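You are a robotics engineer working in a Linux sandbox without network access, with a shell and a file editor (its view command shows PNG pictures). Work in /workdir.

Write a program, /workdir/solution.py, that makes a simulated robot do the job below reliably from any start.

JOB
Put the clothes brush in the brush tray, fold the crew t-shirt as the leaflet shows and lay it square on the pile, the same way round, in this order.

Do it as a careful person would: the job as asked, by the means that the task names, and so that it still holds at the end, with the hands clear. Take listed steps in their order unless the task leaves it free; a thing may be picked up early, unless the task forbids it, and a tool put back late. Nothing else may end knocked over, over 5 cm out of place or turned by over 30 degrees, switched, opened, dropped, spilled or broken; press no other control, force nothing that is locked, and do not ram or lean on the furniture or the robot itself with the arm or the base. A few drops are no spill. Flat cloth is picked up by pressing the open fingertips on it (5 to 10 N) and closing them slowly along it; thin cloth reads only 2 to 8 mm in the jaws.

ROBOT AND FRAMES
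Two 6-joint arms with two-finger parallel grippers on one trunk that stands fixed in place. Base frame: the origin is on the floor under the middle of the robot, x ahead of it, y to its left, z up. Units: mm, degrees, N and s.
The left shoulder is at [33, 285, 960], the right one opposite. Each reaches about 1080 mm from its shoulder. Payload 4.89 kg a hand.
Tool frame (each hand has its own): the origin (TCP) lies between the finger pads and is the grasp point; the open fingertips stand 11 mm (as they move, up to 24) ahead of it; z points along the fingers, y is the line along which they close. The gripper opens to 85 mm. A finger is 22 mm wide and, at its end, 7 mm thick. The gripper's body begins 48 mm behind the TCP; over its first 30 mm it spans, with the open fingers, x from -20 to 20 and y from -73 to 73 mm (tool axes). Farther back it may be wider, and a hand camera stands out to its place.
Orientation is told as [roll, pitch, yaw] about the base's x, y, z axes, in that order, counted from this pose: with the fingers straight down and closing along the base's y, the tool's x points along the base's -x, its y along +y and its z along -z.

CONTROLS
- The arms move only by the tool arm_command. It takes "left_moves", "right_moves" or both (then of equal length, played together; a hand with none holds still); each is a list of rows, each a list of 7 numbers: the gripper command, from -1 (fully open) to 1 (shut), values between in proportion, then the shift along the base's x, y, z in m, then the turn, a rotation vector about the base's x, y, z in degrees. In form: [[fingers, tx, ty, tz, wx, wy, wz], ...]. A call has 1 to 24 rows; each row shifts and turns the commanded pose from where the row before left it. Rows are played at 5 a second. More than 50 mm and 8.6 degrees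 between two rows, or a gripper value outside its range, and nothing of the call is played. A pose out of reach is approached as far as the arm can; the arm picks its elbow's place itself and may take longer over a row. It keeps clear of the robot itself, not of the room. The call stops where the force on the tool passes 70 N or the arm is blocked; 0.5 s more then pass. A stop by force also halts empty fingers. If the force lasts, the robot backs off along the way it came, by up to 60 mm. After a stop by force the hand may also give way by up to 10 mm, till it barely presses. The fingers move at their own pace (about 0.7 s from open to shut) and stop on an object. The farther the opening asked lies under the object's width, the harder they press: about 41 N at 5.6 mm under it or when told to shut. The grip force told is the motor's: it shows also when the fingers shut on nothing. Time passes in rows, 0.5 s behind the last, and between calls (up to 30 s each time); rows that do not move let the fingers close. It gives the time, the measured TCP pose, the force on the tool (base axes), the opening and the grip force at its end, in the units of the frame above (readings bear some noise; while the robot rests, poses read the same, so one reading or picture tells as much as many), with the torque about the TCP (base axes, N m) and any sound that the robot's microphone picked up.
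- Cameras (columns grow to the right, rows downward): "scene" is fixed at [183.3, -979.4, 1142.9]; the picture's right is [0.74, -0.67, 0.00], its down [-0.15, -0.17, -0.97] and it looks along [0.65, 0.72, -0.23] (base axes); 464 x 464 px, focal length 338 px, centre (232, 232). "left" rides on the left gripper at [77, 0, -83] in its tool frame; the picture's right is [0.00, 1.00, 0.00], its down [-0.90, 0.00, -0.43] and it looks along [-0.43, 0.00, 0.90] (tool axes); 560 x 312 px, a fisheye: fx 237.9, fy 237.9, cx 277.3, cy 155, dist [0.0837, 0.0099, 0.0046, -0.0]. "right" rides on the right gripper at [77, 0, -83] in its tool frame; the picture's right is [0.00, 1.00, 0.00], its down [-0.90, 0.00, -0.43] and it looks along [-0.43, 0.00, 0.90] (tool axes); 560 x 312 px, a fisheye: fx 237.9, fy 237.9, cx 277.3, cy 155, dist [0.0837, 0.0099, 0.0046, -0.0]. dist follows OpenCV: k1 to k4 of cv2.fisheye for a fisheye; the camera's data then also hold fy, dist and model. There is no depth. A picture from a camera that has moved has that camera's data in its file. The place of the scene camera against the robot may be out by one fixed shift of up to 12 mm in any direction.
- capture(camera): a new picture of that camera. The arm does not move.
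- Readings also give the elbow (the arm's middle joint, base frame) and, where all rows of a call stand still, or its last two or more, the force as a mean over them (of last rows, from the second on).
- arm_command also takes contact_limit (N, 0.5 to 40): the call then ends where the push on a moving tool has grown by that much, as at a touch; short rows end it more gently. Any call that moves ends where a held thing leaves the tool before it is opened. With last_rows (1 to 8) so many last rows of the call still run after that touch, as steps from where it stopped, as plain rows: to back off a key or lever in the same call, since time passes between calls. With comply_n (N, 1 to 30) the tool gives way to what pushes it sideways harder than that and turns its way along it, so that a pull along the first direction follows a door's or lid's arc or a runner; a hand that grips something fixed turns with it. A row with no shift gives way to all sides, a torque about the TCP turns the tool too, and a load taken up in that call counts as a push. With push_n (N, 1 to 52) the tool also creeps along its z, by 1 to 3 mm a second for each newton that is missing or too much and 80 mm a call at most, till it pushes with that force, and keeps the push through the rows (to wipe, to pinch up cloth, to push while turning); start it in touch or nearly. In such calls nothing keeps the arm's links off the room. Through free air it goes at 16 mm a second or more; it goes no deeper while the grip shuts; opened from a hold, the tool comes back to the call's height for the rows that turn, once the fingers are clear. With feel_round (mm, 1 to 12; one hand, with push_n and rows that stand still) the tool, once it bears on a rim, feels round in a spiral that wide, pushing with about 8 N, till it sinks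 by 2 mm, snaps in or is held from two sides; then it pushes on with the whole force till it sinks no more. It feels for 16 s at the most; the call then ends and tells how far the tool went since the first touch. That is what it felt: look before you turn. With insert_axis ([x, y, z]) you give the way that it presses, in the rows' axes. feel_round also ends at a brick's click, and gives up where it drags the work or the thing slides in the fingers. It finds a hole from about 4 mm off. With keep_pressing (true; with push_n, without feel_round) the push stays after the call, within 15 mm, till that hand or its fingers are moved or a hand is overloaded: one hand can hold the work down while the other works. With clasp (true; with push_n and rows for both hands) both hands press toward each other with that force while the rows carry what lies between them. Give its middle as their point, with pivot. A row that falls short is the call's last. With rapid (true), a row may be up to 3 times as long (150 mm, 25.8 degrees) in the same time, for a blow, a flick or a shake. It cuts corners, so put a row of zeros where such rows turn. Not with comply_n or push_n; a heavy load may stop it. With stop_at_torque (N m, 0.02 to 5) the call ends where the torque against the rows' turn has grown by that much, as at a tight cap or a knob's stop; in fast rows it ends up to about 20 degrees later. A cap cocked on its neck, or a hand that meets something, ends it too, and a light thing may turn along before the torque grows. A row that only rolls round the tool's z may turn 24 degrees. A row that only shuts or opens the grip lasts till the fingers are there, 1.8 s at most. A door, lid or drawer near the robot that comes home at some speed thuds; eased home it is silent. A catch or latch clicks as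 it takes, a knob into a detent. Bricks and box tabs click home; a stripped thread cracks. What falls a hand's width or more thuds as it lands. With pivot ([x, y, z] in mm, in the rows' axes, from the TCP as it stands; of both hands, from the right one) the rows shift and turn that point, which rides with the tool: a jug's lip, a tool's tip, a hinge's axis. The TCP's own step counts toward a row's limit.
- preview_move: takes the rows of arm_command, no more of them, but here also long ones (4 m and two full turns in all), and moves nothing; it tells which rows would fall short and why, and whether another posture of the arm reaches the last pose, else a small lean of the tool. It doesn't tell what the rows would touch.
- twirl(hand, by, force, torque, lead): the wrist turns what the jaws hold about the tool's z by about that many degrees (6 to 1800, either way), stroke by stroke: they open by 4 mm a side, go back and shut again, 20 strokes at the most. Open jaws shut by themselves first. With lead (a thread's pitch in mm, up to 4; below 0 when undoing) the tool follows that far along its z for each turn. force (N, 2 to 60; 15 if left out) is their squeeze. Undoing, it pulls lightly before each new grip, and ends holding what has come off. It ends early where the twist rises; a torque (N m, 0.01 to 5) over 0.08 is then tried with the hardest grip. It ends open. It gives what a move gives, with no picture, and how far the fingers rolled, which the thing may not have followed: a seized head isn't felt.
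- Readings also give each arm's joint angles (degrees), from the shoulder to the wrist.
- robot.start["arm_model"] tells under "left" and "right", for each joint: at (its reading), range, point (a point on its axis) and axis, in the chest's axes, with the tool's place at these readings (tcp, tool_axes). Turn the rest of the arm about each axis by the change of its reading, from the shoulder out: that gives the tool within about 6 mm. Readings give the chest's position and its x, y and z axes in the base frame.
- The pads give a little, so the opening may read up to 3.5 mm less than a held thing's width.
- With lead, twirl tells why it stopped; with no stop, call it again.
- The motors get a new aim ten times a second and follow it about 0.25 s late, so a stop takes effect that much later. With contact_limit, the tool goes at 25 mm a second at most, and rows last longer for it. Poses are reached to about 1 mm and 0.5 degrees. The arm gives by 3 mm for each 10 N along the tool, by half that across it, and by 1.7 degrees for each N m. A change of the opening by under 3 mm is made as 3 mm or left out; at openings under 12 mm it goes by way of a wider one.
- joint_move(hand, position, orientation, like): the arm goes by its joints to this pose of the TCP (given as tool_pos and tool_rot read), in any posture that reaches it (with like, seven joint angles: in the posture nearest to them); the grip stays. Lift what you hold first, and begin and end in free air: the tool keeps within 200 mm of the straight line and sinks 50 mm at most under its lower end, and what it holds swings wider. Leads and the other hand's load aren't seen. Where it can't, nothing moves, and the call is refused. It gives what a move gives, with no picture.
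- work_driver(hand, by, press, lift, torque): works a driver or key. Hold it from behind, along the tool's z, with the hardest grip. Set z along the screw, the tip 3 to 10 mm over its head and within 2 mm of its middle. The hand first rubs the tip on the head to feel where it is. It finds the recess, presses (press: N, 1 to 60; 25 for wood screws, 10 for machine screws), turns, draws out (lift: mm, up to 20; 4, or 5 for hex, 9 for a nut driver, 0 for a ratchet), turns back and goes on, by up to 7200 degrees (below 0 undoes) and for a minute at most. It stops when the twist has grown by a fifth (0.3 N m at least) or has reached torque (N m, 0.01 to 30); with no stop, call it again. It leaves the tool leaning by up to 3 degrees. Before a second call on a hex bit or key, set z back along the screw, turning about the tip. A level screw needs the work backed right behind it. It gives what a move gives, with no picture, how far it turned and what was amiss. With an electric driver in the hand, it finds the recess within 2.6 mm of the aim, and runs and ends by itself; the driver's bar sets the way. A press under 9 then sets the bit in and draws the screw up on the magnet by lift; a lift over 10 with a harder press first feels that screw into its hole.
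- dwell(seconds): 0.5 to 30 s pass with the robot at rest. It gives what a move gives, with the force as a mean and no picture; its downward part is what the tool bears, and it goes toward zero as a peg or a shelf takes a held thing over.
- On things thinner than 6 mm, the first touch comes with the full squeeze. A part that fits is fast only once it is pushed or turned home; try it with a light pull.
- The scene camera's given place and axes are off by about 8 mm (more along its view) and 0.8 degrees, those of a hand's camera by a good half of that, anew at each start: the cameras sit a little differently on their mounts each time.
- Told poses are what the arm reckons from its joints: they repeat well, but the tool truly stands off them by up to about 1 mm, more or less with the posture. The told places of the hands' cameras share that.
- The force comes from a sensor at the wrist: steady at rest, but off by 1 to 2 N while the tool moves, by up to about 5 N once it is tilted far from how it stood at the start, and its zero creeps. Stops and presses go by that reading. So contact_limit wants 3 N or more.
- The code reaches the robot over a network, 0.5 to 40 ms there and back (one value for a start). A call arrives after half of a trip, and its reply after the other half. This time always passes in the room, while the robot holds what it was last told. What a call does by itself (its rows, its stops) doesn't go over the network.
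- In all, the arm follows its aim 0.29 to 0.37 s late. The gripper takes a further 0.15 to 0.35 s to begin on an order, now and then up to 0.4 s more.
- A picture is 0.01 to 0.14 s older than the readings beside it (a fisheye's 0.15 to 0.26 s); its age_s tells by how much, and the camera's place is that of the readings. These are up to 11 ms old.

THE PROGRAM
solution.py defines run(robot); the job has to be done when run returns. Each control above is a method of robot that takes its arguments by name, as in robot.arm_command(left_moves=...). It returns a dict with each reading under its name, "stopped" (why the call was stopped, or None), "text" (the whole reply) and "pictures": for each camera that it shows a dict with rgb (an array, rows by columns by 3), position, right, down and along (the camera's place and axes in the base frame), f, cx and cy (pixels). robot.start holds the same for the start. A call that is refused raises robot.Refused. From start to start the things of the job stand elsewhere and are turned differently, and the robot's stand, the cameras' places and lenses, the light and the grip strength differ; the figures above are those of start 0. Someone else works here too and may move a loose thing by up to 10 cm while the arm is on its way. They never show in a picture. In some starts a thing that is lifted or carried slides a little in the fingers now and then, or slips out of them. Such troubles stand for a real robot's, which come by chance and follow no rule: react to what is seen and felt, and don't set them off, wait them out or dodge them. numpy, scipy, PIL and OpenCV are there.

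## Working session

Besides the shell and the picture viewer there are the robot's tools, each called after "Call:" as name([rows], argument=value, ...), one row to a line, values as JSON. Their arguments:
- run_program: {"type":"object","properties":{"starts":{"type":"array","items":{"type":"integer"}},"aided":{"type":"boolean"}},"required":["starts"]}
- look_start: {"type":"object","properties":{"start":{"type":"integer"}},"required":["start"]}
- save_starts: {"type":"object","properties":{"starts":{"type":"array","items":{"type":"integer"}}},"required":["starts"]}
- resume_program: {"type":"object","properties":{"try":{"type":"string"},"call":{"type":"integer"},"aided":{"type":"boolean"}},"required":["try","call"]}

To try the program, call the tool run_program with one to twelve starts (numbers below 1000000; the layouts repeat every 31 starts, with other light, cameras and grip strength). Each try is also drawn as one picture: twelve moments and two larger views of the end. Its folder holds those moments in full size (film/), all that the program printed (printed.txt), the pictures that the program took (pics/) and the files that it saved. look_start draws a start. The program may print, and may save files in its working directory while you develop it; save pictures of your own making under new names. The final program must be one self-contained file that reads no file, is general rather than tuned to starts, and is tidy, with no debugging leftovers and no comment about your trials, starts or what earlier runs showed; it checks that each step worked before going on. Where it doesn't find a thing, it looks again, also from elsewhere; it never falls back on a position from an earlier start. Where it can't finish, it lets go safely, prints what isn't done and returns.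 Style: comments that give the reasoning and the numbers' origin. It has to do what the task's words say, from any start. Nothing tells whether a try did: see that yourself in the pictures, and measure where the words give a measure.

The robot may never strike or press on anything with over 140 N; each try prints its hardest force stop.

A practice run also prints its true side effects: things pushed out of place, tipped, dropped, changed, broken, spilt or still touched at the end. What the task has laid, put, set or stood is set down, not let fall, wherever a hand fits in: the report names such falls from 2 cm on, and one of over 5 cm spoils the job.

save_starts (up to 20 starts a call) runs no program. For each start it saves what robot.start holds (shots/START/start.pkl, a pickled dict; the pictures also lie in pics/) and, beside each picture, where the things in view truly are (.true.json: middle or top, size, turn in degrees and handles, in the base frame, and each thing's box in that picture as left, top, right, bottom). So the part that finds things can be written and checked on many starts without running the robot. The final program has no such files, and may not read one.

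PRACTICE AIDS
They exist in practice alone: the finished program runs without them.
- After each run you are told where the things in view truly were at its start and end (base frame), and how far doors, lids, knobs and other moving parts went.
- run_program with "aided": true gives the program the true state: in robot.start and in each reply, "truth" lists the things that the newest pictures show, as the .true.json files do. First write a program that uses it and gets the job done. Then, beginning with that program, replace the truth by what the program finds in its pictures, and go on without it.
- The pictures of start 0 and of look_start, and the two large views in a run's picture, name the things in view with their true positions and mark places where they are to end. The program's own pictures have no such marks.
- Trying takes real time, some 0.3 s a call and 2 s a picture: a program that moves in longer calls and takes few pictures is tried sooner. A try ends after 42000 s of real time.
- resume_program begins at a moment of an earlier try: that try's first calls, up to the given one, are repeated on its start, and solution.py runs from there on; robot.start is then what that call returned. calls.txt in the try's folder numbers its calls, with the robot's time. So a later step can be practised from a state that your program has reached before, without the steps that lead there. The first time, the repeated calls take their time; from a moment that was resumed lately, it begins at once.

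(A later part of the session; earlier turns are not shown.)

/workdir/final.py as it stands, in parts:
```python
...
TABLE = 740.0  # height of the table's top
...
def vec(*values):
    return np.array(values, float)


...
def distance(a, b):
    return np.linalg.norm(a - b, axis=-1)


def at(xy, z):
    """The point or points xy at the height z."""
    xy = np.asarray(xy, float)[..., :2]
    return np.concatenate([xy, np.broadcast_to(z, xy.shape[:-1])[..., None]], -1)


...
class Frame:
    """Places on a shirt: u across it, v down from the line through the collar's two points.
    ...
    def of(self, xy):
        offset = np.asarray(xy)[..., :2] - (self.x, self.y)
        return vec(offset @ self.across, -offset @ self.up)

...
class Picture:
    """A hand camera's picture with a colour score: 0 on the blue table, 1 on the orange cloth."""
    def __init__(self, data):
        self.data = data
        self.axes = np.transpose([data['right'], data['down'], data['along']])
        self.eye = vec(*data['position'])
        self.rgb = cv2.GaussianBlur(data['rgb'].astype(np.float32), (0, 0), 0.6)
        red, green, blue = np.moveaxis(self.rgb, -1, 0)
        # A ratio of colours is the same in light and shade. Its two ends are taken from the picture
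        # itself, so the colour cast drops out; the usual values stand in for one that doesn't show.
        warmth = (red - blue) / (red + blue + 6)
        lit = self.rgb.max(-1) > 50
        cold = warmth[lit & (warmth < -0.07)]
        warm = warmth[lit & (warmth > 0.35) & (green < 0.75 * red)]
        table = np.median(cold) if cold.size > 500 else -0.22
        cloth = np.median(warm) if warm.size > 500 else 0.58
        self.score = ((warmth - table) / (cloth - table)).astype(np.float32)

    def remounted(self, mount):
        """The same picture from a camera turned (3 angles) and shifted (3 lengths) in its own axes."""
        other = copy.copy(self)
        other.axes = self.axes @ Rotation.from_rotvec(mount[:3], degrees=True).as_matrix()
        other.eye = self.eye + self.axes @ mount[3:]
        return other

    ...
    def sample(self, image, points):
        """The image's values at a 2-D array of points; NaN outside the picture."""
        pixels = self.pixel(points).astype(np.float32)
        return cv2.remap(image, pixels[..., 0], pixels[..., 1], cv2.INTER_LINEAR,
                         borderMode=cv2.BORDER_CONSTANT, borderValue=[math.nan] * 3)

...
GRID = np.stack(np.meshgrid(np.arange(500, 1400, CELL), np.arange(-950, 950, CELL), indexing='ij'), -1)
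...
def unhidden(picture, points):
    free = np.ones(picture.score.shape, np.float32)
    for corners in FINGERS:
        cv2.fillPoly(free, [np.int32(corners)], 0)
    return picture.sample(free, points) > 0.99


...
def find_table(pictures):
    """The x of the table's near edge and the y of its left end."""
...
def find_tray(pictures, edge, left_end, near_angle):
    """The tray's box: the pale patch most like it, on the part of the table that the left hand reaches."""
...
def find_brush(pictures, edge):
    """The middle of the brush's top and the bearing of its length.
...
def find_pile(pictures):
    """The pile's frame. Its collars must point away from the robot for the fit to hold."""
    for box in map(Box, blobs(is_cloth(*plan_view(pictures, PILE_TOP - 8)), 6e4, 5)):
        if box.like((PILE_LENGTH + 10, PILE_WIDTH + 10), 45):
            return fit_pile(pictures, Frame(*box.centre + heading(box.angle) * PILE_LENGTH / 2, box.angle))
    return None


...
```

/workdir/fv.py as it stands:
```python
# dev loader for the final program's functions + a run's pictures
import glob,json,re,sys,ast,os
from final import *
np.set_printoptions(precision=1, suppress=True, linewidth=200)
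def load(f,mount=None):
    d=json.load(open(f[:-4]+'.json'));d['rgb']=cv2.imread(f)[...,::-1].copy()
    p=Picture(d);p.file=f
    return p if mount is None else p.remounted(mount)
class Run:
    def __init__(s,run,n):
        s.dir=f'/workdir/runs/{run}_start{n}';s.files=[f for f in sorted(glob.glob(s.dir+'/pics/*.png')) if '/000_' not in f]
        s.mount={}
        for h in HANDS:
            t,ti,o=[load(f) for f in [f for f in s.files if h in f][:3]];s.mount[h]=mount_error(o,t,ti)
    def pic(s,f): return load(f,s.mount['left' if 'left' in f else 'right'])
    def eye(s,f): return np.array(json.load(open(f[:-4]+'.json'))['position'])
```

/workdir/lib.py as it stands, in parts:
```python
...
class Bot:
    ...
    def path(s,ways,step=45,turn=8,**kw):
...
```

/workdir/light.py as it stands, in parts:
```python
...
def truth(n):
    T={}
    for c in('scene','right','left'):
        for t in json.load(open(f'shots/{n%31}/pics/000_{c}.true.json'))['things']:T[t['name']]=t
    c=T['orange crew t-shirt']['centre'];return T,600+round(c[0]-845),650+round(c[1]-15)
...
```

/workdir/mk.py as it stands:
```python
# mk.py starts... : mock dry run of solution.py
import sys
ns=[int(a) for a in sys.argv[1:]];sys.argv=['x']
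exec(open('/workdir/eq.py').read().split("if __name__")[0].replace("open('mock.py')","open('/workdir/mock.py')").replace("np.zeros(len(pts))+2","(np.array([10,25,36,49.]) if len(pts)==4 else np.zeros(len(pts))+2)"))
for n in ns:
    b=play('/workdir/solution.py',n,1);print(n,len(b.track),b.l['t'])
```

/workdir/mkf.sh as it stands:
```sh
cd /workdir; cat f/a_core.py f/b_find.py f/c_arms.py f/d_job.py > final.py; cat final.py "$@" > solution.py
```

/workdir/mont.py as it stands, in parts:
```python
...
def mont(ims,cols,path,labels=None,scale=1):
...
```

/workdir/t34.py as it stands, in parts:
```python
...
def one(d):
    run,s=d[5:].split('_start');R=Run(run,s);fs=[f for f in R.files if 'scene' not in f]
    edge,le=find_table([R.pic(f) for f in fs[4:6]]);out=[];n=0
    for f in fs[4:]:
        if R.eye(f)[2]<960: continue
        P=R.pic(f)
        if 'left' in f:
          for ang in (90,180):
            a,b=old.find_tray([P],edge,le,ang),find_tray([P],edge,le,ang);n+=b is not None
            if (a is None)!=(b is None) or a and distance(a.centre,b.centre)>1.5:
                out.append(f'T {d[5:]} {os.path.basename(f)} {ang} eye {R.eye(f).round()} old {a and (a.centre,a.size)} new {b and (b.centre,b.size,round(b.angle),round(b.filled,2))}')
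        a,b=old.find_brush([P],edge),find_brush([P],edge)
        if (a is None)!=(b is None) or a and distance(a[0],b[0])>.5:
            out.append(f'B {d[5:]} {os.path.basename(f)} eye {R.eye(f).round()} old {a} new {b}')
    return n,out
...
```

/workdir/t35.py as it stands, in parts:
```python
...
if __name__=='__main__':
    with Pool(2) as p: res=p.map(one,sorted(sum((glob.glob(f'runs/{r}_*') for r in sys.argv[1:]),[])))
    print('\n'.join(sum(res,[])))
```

```bash
cd /workdir && cp final.py final_035.py && python3 - <<'E'
def edit(p,pairs):
    s=open(p).read()
    for a,b in pairs:
        assert s.count(a)==1,(a,s.count(a));s=s.replace(a,b)
    open(p,'w').write(s)
edit('f/a_core.py',[("""        # A ratio of colours is the same in light and shade. Its two ends are taken from the picture
        # itself, so the colour cast drops out; the usual values stand in for one that doesn't show.
        warmth = (red - blue) / (red + blue + 6)
        lit = self.rgb.max(-1) > 50
        cold = warmth[lit & (warmth < -0.07)]
        warm = warmth[lit & (warmth > 0.35) & (green < 0.75 * red)]
        table = np.median(cold) if cold.size > 500 else -0.22
        cloth = np.median(warm) if warm.size > 500 else 0.58
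        self.score = ((warmth - table) / (cloth - table)).astype(np.float32)
""","""        # The scale's two ends are taken from the picture itself, so the colour cast drops out.
        warmth = (red - blue) / (red + blue + 6)
        smooth, lit = cv2.medianBlur(warmth, 5), self.rgb.max(-1) > 50
        # The table in shade is the coldest thing in view. In the sun it is up to 0.12 warmer, and grey 0.2.
        shade = np.percentile(smooth[lit], 2)
        table = (shade + np.percentile(smooth[lit & (smooth < shade + 0.14)], 90)) / 2
        warm = warmth[lit & (warmth > 0.35) & (green < 0.75 * red)]
        cloth = np.median(warm) if warm.size > 500 else table + 0.6
        # What is overexposed has lost its colour, and counts as grey.
        self.score = np.float32(np.where(self.rgb.min(-1) > 245, 0.3, (warmth - table) / (cloth - table)))
""")])
E
sh mkf.sh; cat > reg.py <<'E'
# reg.py : finders on every stored overview, old (final_035) against new, with the layout's truth
from fv import *
import final_035 as old, final as new
from multiprocessing import Pool
import pickle
from light import truth
D={}
for d in sorted(glob.glob('runs/*_start*')):
    n=int(re.findall(r'(\d+)$',d)[0]);fs=[]
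    for h,y in(('left',380),('right',-300)):
        for f in sorted(glob.glob(d+f'/pics/*_{h}.json'))[:6]:
            j=json.load(open(f));e=j['position']
            if abs(e[2]-1290)<6 and abs(e[1]-y)<10 and abs(j['right'][1])>.98 and j['along'][0]>.3 and abs(j['along'][1])<.1: fs.append(f[:-5]+'.png');break
    if len(fs)==2: D[n]=fs
def one(n):
    T,edge,le=truth(n);out=[]
    for M in (old,new):
        Ps=[M.Picture(load(f).data) for f in D[n]]
        t=M.find_table(Ps) or (0,0);tr=M.find_tray(Ps,*t,90) if t[0] else None;b=M.find_brush(Ps,edge);p=M.find_pile(Ps[1:])
        pts=at(GRID,TABLE);P=Ps[0];S=P.sample(P.score,pts);ok=unhidden(P,pts);W=cv2.medianBlur(np.nan_to_num(S,nan=1),5)
        x,y=GRID[...,0],GRID[...,1];u,v=Frame(*T['brush tray']['centre'][:2],T['brush tray']['yaw']).of(GRID)
        cloth=cv2.dilate(np.uint8(~(S<.6)),np.ones((17,17)))>0
        table=ok&(x>edge+20)&(x<edge+450)&(y<le-25)&(y>-200)&~cloth&~((abs(u)<120)&(abs(v)<85))
        tray=ok&(abs(u)<78)&(abs(v)<35);floor=ok&(x<edge-15)&(x>edge-45)&(y>0)&(y<le)
        out.append([t[0]-edge,t[1]-le,distance(tr.centre,vec(*T['brush tray']['centre'][:2])) if tr else 999,distance(b[0][:2],vec(*T['clothes brush']['centre'][:2])) if b else 999,0 if p else 999,
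          100*np.percentile(W[table],98),100*np.percentile(W[tray],10),100*np.percentile(W[floor],10) if floor.any() else 30])
    return n,np.array(out)
if __name__=='__main__':
    with Pool(2) as p: res=dict(p.map(one,sorted(D)))
    A=np.array(list(res.values()));print(len(A),'edge end tray brush pile | table98 tray10 floor10')
    for k in(0,1): print(np.percentile(A[:,k],[0,2,50,98,100],axis=0))
    for n,a in res.items():
        if (abs(a[:,:5])>[12,16,14,25,1]).any() or a[1,5]>11 or a[1,6:].min()<19: print(n,a[0],a[1])
E
time python3 reg.py
```

```text
184 edge end tray brush pile | table98 tray10 floor10
[[ -14.  -416.     0.7    0.4    0.     1.5   19.2   21.2]
 [ -10.   -18.7    1.1    0.8    0.     1.8   20.4   22.8]
 [   0.    -6.     5.3    6.     0.     3.3   26.6   27.6]
 [   6.     8.    11.7   14.2    0.    12.7   29.8   30.2]
 [  12.    16.   999.    17.6    0.    16.5   32.2   33.5]]
[[-14.  -22.    1.    0.4   0.    1.2  20.7  20.4]
 [-10.  -14.7   1.2   0.7   0.    1.7  22.2  23.7]
 [  0.   -6.    5.3   6.    0.    4.5  27.7  28.6]
 [  6.7   6.7  11.5  14.2   0.    9.7  29.7  30.3]
 [ 12.   14.   12.8  17.6   0.   10.5  30.8  30.9]]
76 [  6.  -18.   10.1   4.    0.    2.8  26.6  28.3] [  6.  -18.   10.2   4.    0.    3.9  27.5  29.2]
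532 [-14.  -10.    4.8  15.7   0.    4.4  25.4  28. ] [-14.  -10.    5.   15.7   0.    4.   25.1  27.7]
2358 [ -4.  -20.   13.2   6.5   0.    4.6  26.2  25.3] [ -4.  -22.   12.8   6.5   0.    8.   28.8  28. ]
3144 [ -2.  -20.    8.5  10.9   0.    1.5  24.7  26.4] [ -2.  -20.    8.5  10.9   0.    1.8  25.   26.7]
4782 [  -2.  -402.   999.     9.3    0.    15.9   26.9   30. ] [-4.  -6.   3.9  9.3  0.  10.2 21.9 25.3]
4880 [  -4.  -416.   999.    13.6    0.    16.5   20.9   22. ] [ -6.  -10.    5.7  13.6   0.    9.6  20.7  20.4]
real	2m31.017s
user	4m26.820s
sys	0m22.407s
```

```bash
cd /workdir && cat > reg2.py <<'E'
from fv import *
import final_035 as old
from multiprocessing import Pool
def one(f):
    P=load(f);O=old.Picture(P.data);m=(P.rgb.max(-1)>50)&(P.rgb.min(-1)<=245)
    a,b=np.polyfit(P.score[m][::50],O.score[m][::50],1);return f,b,a+b,(O.score[m]<.14).mean()
if __name__=='__main__':
    fs=[f for f in sorted(glob.glob('runs/03[012]_*/pics/*.png')) if 'scene' not in f]
    with Pool(2) as p: res=p.map(one,fs)
    A=np.array([r[1:] for r in res]);np.set_printoptions(precision=2);print(len(A),'new zero in old score, new one, table share');print(np.percentile(A,[0,.5,5,50,95,99.5,100],axis=0))
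    for i in list(np.argsort(A[:,0])[:4])+list(np.argsort(-A[:,0])[:8]): print(res[i][0],A[i])
    from mont import mont
    idx=list(np.argsort(A[:,0])[:3])+list(np.argsort(-A[:,0])[:3]);mont([cv2.imread(res[i][0]) for i in idx],3,'v/a.png',[round(A[i,0],2) for i in idx],.8)
E
time python3 reg2.py
```

```text
2127 new zero in old score, new one, table share
[[-0.07  0.7   0.08]
 [-0.05  0.75  0.19]
 [-0.04  1.    0.21]
 [ 0.    1.    0.31]
 [ 0.05  1.    0.58]
 [ 0.07  1.    0.67]
 [ 0.1   1.    0.73]]
runs/030_start3034/pics/002_left.png [-0.07  1.    0.37]
runs/032_start3375/pics/085_left.png [-0.07  1.    0.59]
runs/032_start3375/pics/060_left.png [-0.07  1.    0.39]
runs/030_start3017/pics/061_left.png [-0.07  1.    0.45]
runs/030_start3030/pics/002_left.png [0.1  1.   0.19]
runs/030_start3030/pics/003_right.png [0.09 1.   0.2 ]
runs/031_start3102/pics/006_left.png [0.08 1.   0.28]
runs/030_start3019/pics/197_left.png [0.08 1.   0.23]
runs/032_start3406/pics/002_left.png [0.07 1.   0.19]
runs/031_start3109/pics/041_right.png [0.07 1.   0.22]
runs/031_start3109/pics/024_right.png [0.07 1.   0.22]
runs/032_start3406/pics/003_right.png [0.07 1.   0.24]
real	0m56.286s
user	1m43.415s
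sys	0m5.408s
```

View /workdir/v/a.png

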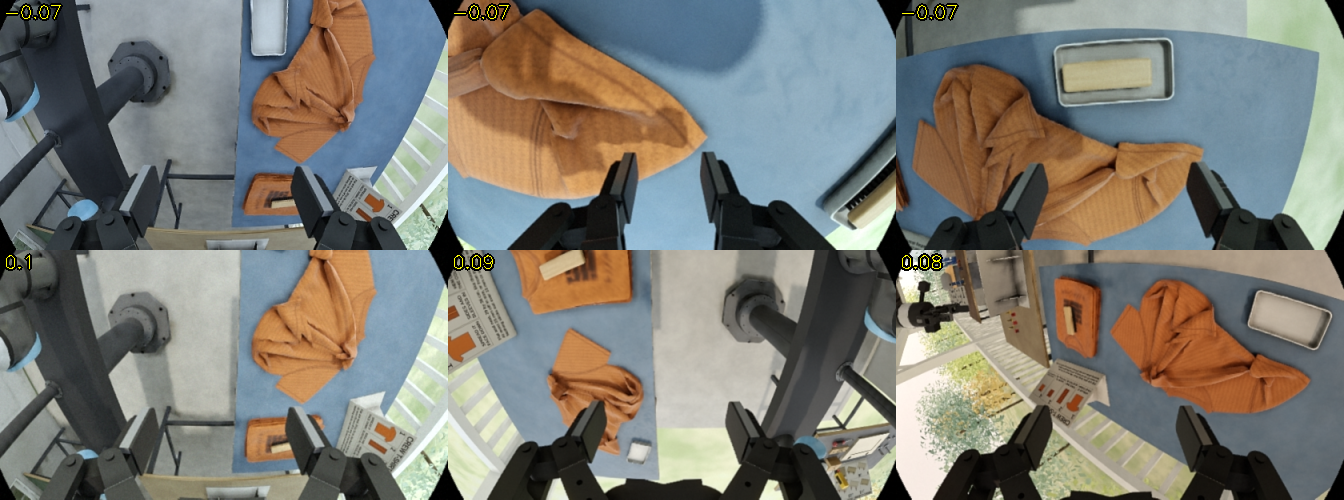

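```bash
cd /workdir && cat > reg3.py <<'E'
from fv import *
import final_035 as old
from multiprocessing import Pool
def one(d):
    run,s=d[5:].split('_start');R=Run(run,s);fs=[f for f in R.files if 'scene' not in f]
    edge,le=find_table([R.pic(f) for f in fs[4:6]]);out=[];n=0
    for f in fs[10:]:
        z=R.eye(f)[2];L='left' in f
        if not(L and (975<z<995 or 1040<z<1063) or not L and 1020<z<1030): continue
        P=R.pic(f);O=old.Picture(P.data).remounted(R.mount['left' if L else 'right']);n+=1
        if L and z>1000:
            ang=180 if R.eye(f)[1]>le-90 else 90
            a,b=old.find_tray([O],edge,le,ang),find_tray([P],edge,le,ang)
            if (a is None)!=(b is None) or a and distance(a.centre,b.centre)>2:
                out.append(f'T {d[5:]} {os.path.basename(f)} {ang} eye {R.eye(f).round()} old {a and (a.centre,a.size)} new {b and (b.centre,b.size,round(b.angle),round(b.filled,2))}')
        if not 1040<z<1052:
            a,b=old.find_brush([O],edge),find_brush([P],edge)
            if (a is None)!=(b is None) or a and distance(a[0],b[0])>3:
                out.append(f'B {d[5:]} {os.path.basename(f)} eye {R.eye(f).round()} old {a and a[0]} new {b and b[0]}')
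    return n,out
if __name__=='__main__':
    with Pool(2) as p: res=p.map(one,sorted(sum((glob.glob(f'runs/{r}_*') for r in sys.argv[1:]),[])))
    print(sum(n for n,_ in res));print('\n'.join(l.replace('array','') for _,o in res for l in o))
E
time timeout 570 python3 reg3.py 027 028 029 030 031 032 033 034 035 2>&1 | cut -c1-200
```

```text
813
B 027_start2022 224_left.png eye [ 707.  600. 1059.] old [719.4 591.1 775. ] new [721.7 593.1 775. ]
T 028_start2267 051_left.png 90 eye [ 670.  106. 1046.] old (([718.2, 307.4]), ([207. , 119.7])) new (([717.8, 310.6]), ([198.8, 119.7]), 98, 0.9)
T 028_start2267 287_left.png 180 eye [ 712.  645. 1060.] old (([715., 646.]), ([184.,  95.])) new (([714., 644.]), ([186.,  95.]), 180, 0.99)
T 028_start2433 276_left.png 180 eye [ 707.  752. 1058.] old (([713., 752.]), ([184.,  95.])) new (([714., 750.]), ([186.,  95.]), 180, 0.99)
B 028_start2456 292_left.png eye [ 720.  354. 1060.] old [720.9 343.6 775. ] new [720.3 347.  775. ]
T 028_start2507 051_left.png 90 eye [ 684.  162. 1045.] old (([723.4, 363.3]), ([197.4, 107.9])) new (([721.6, 362.4]), ([193.8, 102.5]), 94, 0.96)
T 029_start2604 058_left.png 90 eye [ 728.  349. 1060.] old (([726.8, 345.7]), ([189.5, 102.9])) new (([729. , 345.9]), ([190.9, 109.2]), 98, 0.95)
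T 029_start2667 138_left.png 90 eye [ 530.  420. 1045.] old (([710., 687.]), ([178.,  88.])) new None
T 029_start2730 117_left.png 90 eye [ 533.  478. 1045.] old (([716., 793.]), ([190.,  88.])) new None
T 029_start2772 088_left.png 180 eye [ 764.  744. 1060.] old (([762., 748.]), ([186.,  95.])) new (([763., 746.]), ([188.,  95.]), 180, 0.98)
T 029_start2879 051_left.png 90 eye [ 683.  162. 1045.] old (([718.6, 363.1]), ([196. , 110.3])) new (([721.6, 362.5]), ([193.9, 103.6]), 94, 0.95)
T 029_start2906 050_left.png 90 eye [ 714.  330. 1047.] old (([741.9, 535. ]), ([199.3, 118. ])) new (([746.7, 532.4]), ([195.2, 104.1]), 73, 0.97)
B 029_start2906 070_left.png eye [ 759.  788. 1056.] old [771.8 782.2 775. ] new [773.  783.1 812. ]
T 029_start2906 119_left.png 90 eye [ 582.  460. 1045.] old (([754., 785.]), ([186.,  92.])) new None
T 030_start3024 222_left.png 180 eye [ 713.  744. 1059.] old (([714., 746.]), ([186.,  95.])) new (([715., 744.]), ([188.,  95.]), 180, 0.99)
T 030_start3025 225_left.png 180 eye [ 709.  602. 1059.] old (([712., 600.]), ([186.,  95.])) new (([711., 598.]), ([188.,  95.]), 180, 0.98)
T 030_start3030 070_left.png 180 eye [ 755.  793. 1056.] old (([761., 800.]), ([184.,  95.])) new (([762., 798.]), ([186.,  95.]), 180, 0.98)
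T 030_start3030 223_left.png 180 eye [ 754.  803. 1057.] old (([762., 800.]), ([182.,  95.])) new (([763., 798.]), ([184.,  95.]), 180, 0.99)
T 031_start3109 068_left.png 90 eye [ 651.  175. 1048.] old (([685.9, 378.6]), ([193.8, 103.2])) new (([683.6, 379.2]), ([196.3, 109.5]), 101, 0.93)
T 031_start3125 067_left.png 90 eye [ 647.   33. 1048.] old None new (([686.4, 239. ]), ([195.3, 106.1]), 95, 0.96)
B 033_start4132 086_left.png eye [669. 432. 989.] old [685.2 360.9 775. ] new [659.  350.6 775. ]
B 033_start4132 111_left.png eye [663. 432. 989.] old [684.3 361.4 775. ] new [658.9 351.1 775. ]
B 033_start4155 024_right.png eye [ 763. -391. 1027.] old [ 839.1 -383.3  812. ] new [ 834.1 -383.7  812. ]
B 033_start4191 104_left.png eye [ 758.  388. 1060.] old [755.5 375.4 775. ] new [754.9 368.6 775. ]
B 033_start4191 126_left.png eye [ 755.  386. 1060.] old [758.7 367.3 775. ] new [759.3 377.5 775. ]
T 033_start4218 072_left.png 90 eye [ 638.  256. 1046.] old None new (([678., 459.]), ([192., 102.]), 90, 0.97)
B 033_start4218 139_left.png eye [ 674.  468. 1060.] old [669.5 440.9 775. ] new [667.2 437.5 775. ]
B 034_start4132 091_left.png eye [657. 436. 988.] old [685.8 364.8 775. ] new [665.2 359.1 775. ]
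B 034_start4132 110_left.png eye [658. 436. 988.] old [685.7 365.  775. ] new [665.  359.2 775. ]
T 034_start4218 072_left.png 90 eye [ 640.  258. 1046.] old None new (([678., 459.]), ([192., 102.]), 90, 0.97)
T 034_start4218 097_left.png 180 eye [ 714.  790. 1059.] old (([714., 790.]), ([186.,  95.])) new (([713., 788.]), ([188.,  95.]), 180, 0.99)
B 034_start4358 060_left.png eye [ 733.  357. 1060.] old [711.6 343.9 775. ] new None
B 034_start4358 150_left.png eye [ 719.  601. 1060.] old [720.8 599.8 775. ] new None
B 034_start4510 104_left.png eye [ 702.  422. 1060.] old [727.9 430.  775. ] new [724.3 428.4 812. ]
T 034_start4578 059_left.png 90 eye [ 693.  425. 1060.] old (([690.9, 426.1]), ([175.6,  99.1])) new None
T 034_start4578 074_left.png 90 eye [ 690.  428. 1060.] old (([691.7, 426.9]), ([173.3,  99.5])) new None
B 035_start4467 099_left.png eye [ 714.  700. 1060.] old [717.3 696.1 775. ] new [717.5 704.4 775. ]
B 035_start4467 112_left.png eye [ 691.  406. 1060.] old [697.3 392.7 775. ] new [689.1 400.6 775. ]
B 035_start4686 088_left.png eye [ 699.  409. 1060.] old [697.9 398.4 775. ] new [695.2 391.5 775. ]
B 035_start4767 109_left.png eye [ 707.  477. 1060.] old [714.1 468.2 775. ] new [731.9 472.2 775. ]
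T 035_start4880 078_left.png 90 eye [ 704.  187. 1046.] old None new (([738., 391.]), ([192., 102.]), 90, 0.99)
T 035_start4880 092_left.png 90 eye [ 740.  387. 1060.] old None new (([738., 387.]), ([188., 102.]), 90, 0.98)
T 035_start4880 098_left.png 90 eye [ 739.  385. 1060.] old None new (([740., 387.]), ([188., 102.]), 90, 0.97)
B 035_start4880 098_left.png eye [ 739.  385. 1060.] old [742.3 372.8 775. ] new [742.  369.4 775. ]
T 035_start4880 107_left.png 90 eye [ 740.  384. 1060.] old None new (([739. , 387.4]), ([188.1, 102.2]), 89, 0.98)
T 035_start4880 119_left.png 90 eye [ 768.  503. 1059.] old (([767., 511.]), ([192., 112.])) new (([767., 507.]), ([188., 100.]), 0, 0.99)
T 035_start4880 130_left.png 90 eye [ 736.  386. 1060.] old None new (([740., 388.]), ([186., 102.]), 90, 0.98)
T 035_start4880 135_left.png 90 eye [ 735.  388. 1060.] old None new (([740., 388.]), ([186., 102.]), 90, 0.98)
T 035_start4880 144_left.png 90 eye [ 741.  385. 1059.] old None new (([741., 388.]), ([186., 100.]), 90, 0.99)
B 035_start4880 144_left.png eye [ 741.  385. 1059.] old [742.7 372.3 775. ] new [741.6 364.3 775. ]
real	3m21.182s
user	5m34.556s
sys	0m58.122s
```

```bash
cd /workdir && sh mkf.sh && cmp solution.py final.py && wc -l solution.py && awk 'length>120' solution.py | wc -l && time python3 mk.py 3720 2>&1 | tail -30
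```

```text
1528 solution.py
0
Folded: 275 mm wide at the collar, 279 at the crease, 360 long.
Laid: -4 mm across, 0 mm along and 0.0 degrees off the pile.
3720 181 277.5
real	0m1.946s
user	0m2.100s
sys	0m0.040s
```

```bash
cd /workdir && cat f/a_core.py
```

```text
"""Put the clothes brush in its tray, fold the t-shirt as the leaflet shows and lay it on the pile.

The shirt lies heaped, face up, with its hem thrown over its chest. It is taken by a cuff and a hem
corner, hung in front of the table and drawn back over the edge, which leaves it face down with the
collar to the left. The sides are folded in, then the hem. The packet is lifted by its crease,
turned, and laid on the pile with its collar on top and at the same end as the others'.

The spread shirt needs the tray's place, and the left hand does not reach the pile where it stands,
so both are slid aside for a while and slid back at the end.

Things are found in the hand cameras' pictures. Units are mm, degrees and N in the base frame;
"far" and "near" are told from the robot.
"""
import copy
import math
from contextlib import suppress
from dataclasses import astuple, dataclass, replace

import cv2
import numpy as np
from scipy.optimize import least_squares
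from scipy.spatial.transform import Rotation

HANDS = ('left', 'right')

# Measured sizes of the workplace and its things.
TABLE = 740.0  # height of the table's top
BRUSH_SIZE, BRUSH_HEIGHT = (130.0, 42.0), 33.0
TRAY_SIZE, TRAY_HEIGHT = (180.0, 95.0), 22.0
PILE_WIDTH, PILE_LENGTH, PILE_TOP = 286.0, 372.0, TABLE + 39

# From the leaflet: the folded shirt's size, and how far it may be off in size or place.
FOLDED_WIDTH, FOLDED_LENGTH, TOLERANCE = 290.0, 360.0, 25.0


class GiveUp(Exception):
    """A step cannot be finished."""


class Slipped(GiveUp):
    """A hand has lost what it held."""


class Unseen(GiveUp):
    """A thing is in none of the pictures."""


def vec(*values):
    return np.array(values, float)


UP = vec(0, 0, 1)


def heading(degrees):
    return vec(math.cos(math.radians(degrees)), math.sin(math.radians(degrees)))


def bearing(direction):
    return math.degrees(math.atan2(direction[1], direction[0]))


def distance(a, b):
    return np.linalg.norm(a - b, axis=-1)


def at(xy, z):
    """The point or points xy at the height z."""
    xy = np.asarray(xy, float)[..., :2]
    return np.concatenate([xy, np.broadcast_to(z, xy.shape[:-1])[..., None]], -1)


def mirrored(point, a, b):
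    """Where a fold along the line from a to b takes the point."""
    along = (b - a) / distance(a, b)
    return 2 * (a + along * ((point - a) @ along)) - point


# ------------------------------------------------------------------ the shirt's shapes

@dataclass
class Frame:
    """Places on a shirt: u across it, v down from the line through the collar's two points.

    The angle is the bearing from hem to collar. While the shirt is folded, with its collar to the
    left, u grows toward its far side.
    """
    x: float
    y: float
    angle: float

    @staticmethod
    def about(place, point, angle):
        """The frame at this angle whose point (u, v) lies at place."""
        return Frame(*place[:2] - Frame(0, 0, angle)(*point), angle)

    @property
    def pose(self):
        return self.x, self.y, self.angle

    @property
    def up(self):
        return heading(self.angle)

    @property
    def across(self):
        return heading(self.angle - 90)

    def __call__(self, u, v):
        return vec(self.x, self.y) + np.multiply.outer(u, self.across) - np.multiply.outer(v, self.up)

    def of(self, xy):
        offset = np.asarray(xy)[..., :2] - (self.x, self.y)
        return vec(offset @ self.across, -offset @ self.up)

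    def moved(self, x, y, angle):
        return replace(self, x=x, y=y, angle=angle)


# The flat shirt's pattern as (u, v), measured on it; the other half is its mirror image.
LENGTH, HALF_WIDTH = 680.0, 248.0
NECKLINE = [(0, 21), (35, 18), (60, 11), (78, 0), (92, 15)]
SHOULDER, CUFF_TOP, CUFF_LOW, ARMPIT = (207, 62), (365, 148), (297, 272), (HALF_WIDTH, 255)
TOP_EDGE = [*NECKLINE, (145, 37), SHOULDER, CUFF_TOP]
MIDDLE = (0, 190)  # of a shirt on the pile


def top_edge(u):
    return float(np.interp(abs(u), *zip(*TOP_EDGE)))


def shoulders(far, near):
    """The shirt's top edge from u = far to u = near."""
    return [(far, top_edge(far)), *NECKLINE[:0:-1], *[(-u, v) for u, v in NECKLINE], (near, top_edge(near))]


# Each shape below is a stage of the work. Its corners go round it anticlockwise, and its fields
# are what is measured in pictures: mostly the u of a side at its top and its lower end.

@dataclass
class Neck(Frame):
    """The collar and one shoulder, as they show at the heap's rim."""
    droop: float

    def corners(self):
        return [NECKLINE[3], NECKLINE[1], *[(-u, v) for u, v in NECKLINE], (-SHOULDER[0], SHOULDER[1] + self.droop)]


@dataclass
class Unfolded(Frame):
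    """The shirt's hem, far side and shoulders; the near side still hangs over the table's edge."""
    far_top: float
    far_end: float
    length: float

    def corners(self):
        return [(-HALF_WIDTH, self.length), (self.far_end, self.length), (self.far_top, ARMPIT[1]),
                *shoulders(SHOULDER[0], -SHOULDER[0])]


@dataclass
class HalfFolded(Frame):
    """The far side is folded in. The near sleeve lies off the pattern by cuff_out and cuff_down."""
    far_top: float
    far_end: float
    near_end: float
    length: float
    cuff_out: float
    cuff_down: float

    def cuff(self, corner):
        return -corner[0] - self.cuff_out, corner[1] + self.cuff_down

    def corners(self):
        return [(self.far_end, self.length), *shoulders(self.far_top, -SHOULDER[0]), self.cuff(CUFF_TOP),
                self.cuff(CUFF_LOW), (-ARMPIT[0], ARMPIT[1]), (self.near_end, self.length), (self.far_end, self.length)]


@dataclass
class Folded(Frame):
    """Both sides are folded in. The lower end is the hem or, once that is folded up, the crease."""
    far_top: float
    far_end: float
    near_top: float
    near_end: float
    far_length: float
    near_length: float

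    @property
    def widths(self):
        return vec(self.far_top - self.near_top, self.far_end - self.near_end)

    @property
    def length(self):
        return (self.far_length + self.near_length) / 2

    def corners(self):
        return [(self.far_end, self.far_length), *shoulders(self.far_top, self.near_top),
                (self.near_end, self.near_length), (self.far_end, self.far_length)]


@dataclass
class CollarEnd(Frame):
    """What shows of the folded sides while the hem is held up."""
    far_top: float
    near_top: float

    def corners(self):
        return [(self.far_top, 110), *shoulders(self.far_top, self.near_top), (self.near_top, 110)]


def outline(shape):
    return shape(*np.transpose(shape.corners()))


def over(pile, xy, margin):
    """Whether xy lies on the pile or within margin of it."""
    u, v = pile.of(xy)
    return (np.abs(u) < PILE_WIDTH / 2 + margin) & (np.abs(v - PILE_LENGTH / 2 + 5) < PILE_LENGTH / 2 + margin)


# ------------------------------------------------------------------ pictures

class Picture:
    """A hand camera's picture with a colour score: 0 on the blue table, 1 on the orange cloth."""

    def __init__(self, data):
        self.data = data
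        self.axes = np.transpose([data['right'], data['down'], data['along']])
        self.eye = vec(*data['position'])
        self.rgb = cv2.GaussianBlur(data['rgb'].astype(np.float32), (0, 0), 0.6)
        red, green, blue = np.moveaxis(self.rgb, -1, 0)
        # The scale's two ends are taken from the picture itself, so the colour cast drops out.
        warmth = (red - blue) / (red + blue + 6)
        smooth, lit = cv2.medianBlur(warmth, 5), self.rgb.max(-1) > 50
        # The table in shade is the coldest thing in view. In the sun it is up to 0.12 warmer, and grey 0.2.
        shade = np.percentile(smooth[lit], 2)
        table = (shade + np.percentile(smooth[lit & (smooth < shade + 0.14)], 90)) / 2
        warm = warmth[lit & (warmth > 0.35) & (green < 0.75 * red)]
        cloth = np.median(warm) if warm.size > 500 else table + 0.6
        # What is overexposed has lost its colour, and counts as grey.
        self.score = np.float32(np.where(self.rgb.min(-1) > 245, 0.3, (warmth - table) / (cloth - table)))

    def remounted(self, mount):
        """The same picture from a camera turned (3 angles) and shifted (3 lengths) in its own axes."""
        other = copy.copy(self)
        other.axes = self.axes @ Rotation.from_rotvec(mount[:3], degrees=True).as_matrix()
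        other.eye = self.eye + self.axes @ mount[3:]
        return other

    def pixel(self, points):
        """Column and row of points in the base frame, by OpenCV's fisheye model."""
        data = self.data
        x, y, z = np.moveaxis((np.asarray(points, float) - self.eye) @ self.axes, -1, 0)
        radius = np.maximum(np.hypot(x, y), 1e-9)
        angle = np.arctan2(radius, z)
        scale = angle * np.polyval([*data['dist'][::-1], 1], angle ** 2) / radius
        return np.stack([data['cx'] + data['f'] * x * scale, data['cy'] + data['fy'] * y * scale], -1)

    def sample(self, image, points):
        """The image's values at a 2-D array of points; NaN outside the picture."""
        pixels = self.pixel(points).astype(np.float32)
        return cv2.remap(image, pixels[..., 0], pixels[..., 1], cv2.INTER_LINEAR,
                         borderMode=cv2.BORDER_CONSTANT, borderValue=[math.nan] * 3)

    def shading(self, points):
        """Brightness of the cloth at the points, as a logarithm so that exposure drops out."""
        return self.sample(np.log(self.rgb[..., 0] + 20), points)


def edge_offsets(picture, points, normals, z, span):
    """How far along each normal, within span, cloth gives way to bare table (NaN where it doesn't)."""
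    steps = np.arange(-span - 9, span + 10, 1.0)
    score = picture.sample(picture.score, at(points[:, None] + steps[:, None] * normals[:, None], z))
    # An edge counts only with clear cloth 9 mm before it and clear table 9 mm behind it,
    # which rules out the fingers, the tray and the floor.
    before, inner, outer, after = score[:, :-19], score[:, 9:-10], score[:, 10:-9], score[:, 19:]
    hit = (before > 0.7) & (inner >= 0.5) & (outer < 0.5) & (after < 0.2)
    offsets = np.where(hit, steps[9:-10] + (inner - 0.5) / np.maximum(inner - outer, 1e-6), np.inf)
    nearest = offsets[np.arange(len(points)), np.abs(offsets).argmin(1)]
    return np.where(np.isfinite(nearest), nearest, np.nan)


def along_outline(shape, counts):
    """Points on the shape's sides, so many on each, and their outward normals."""
    corners, points, normals = outline(shape), [], []
    for a, b, count in zip(corners, corners[1:], counts):
        along = (b - a) / distance(a, b)
        points.append(a + (np.arange(count)[:, None] + 0.5) / max(count, 1) * (b - a))
        normals.append(np.tile([along[1], -along[0]], (count, 1)))
    return np.concatenate(points), np.concatenate(normals)


def fit_outline(pictures, guess, doubt, z, spans=(60, 45, 30, 20, 14, 14), within=6, hidden=None):
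    """Fit a shape to the cloth's edges, which are looked for within ever smaller spans.

    doubt tells how far each field of the guess may be out. Returns the shape and the share of its
    outline that lies within so many mm of an edge. hidden tells where no edge can show; up to half
    of the outline is excused for that.
    """
    shape, start, doubt = type(guess), vec(*astuple(guess)), vec(*doubt)
    fields = start.copy()
    corners = outline(guess)
    counts = np.ceil(distance(corners[1:], corners[:-1]) / 6).astype(int)
    for span in spans:
        points, normals = along_outline(shape(*fields), counts)
        slopes = np.stack([((along_outline(shape(*fields + nudge), counts)[0] - points) * normals).sum(1) / 0.1
                           for nudge in np.eye(len(fields)) * 0.1], 1)
        # The nearer camera has the say on each point: it sees finer and looks less from the side.
        offsets = np.stack([edge_offsets(picture, points, normals, z, span) for picture in pictures])
        nearness = np.stack([distance(at(points, z), picture.eye) ** -4 for picture in pictures])
        nearness = nearness / nearness.max(0) * np.isfinite(offsets)
        offset = np.nansum(offsets * nearness, 0) / np.maximum(nearness.sum(0), 1e-9)
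        in_view = ~hidden(points) if hidden else np.full(len(points), True)
        seen = in_view & (nearness.sum(0) > 0)
        # Least squares with Cauchy weights. Neighbours on a wavy edge err together, so a point
        # counts as if it were good to 10 mm only.
        step = np.zeros(len(fields))
        for _ in range(5):
            weights = seen / (1 + ((offset - slopes @ step) / (span / 4)) ** 2) / 10 ** 2
            step = np.linalg.solve(slopes.T @ (slopes * weights[:, None]) + np.diag(doubt ** -2),
                                   slopes.T @ (weights * offset) + (start - fields) / doubt ** 2)
        fields += step
    matched = seen & (np.abs(offset - slopes @ step) < within)
    return shape(*fields), matched.sum() / max(in_view.sum(), len(points) / 2)
```

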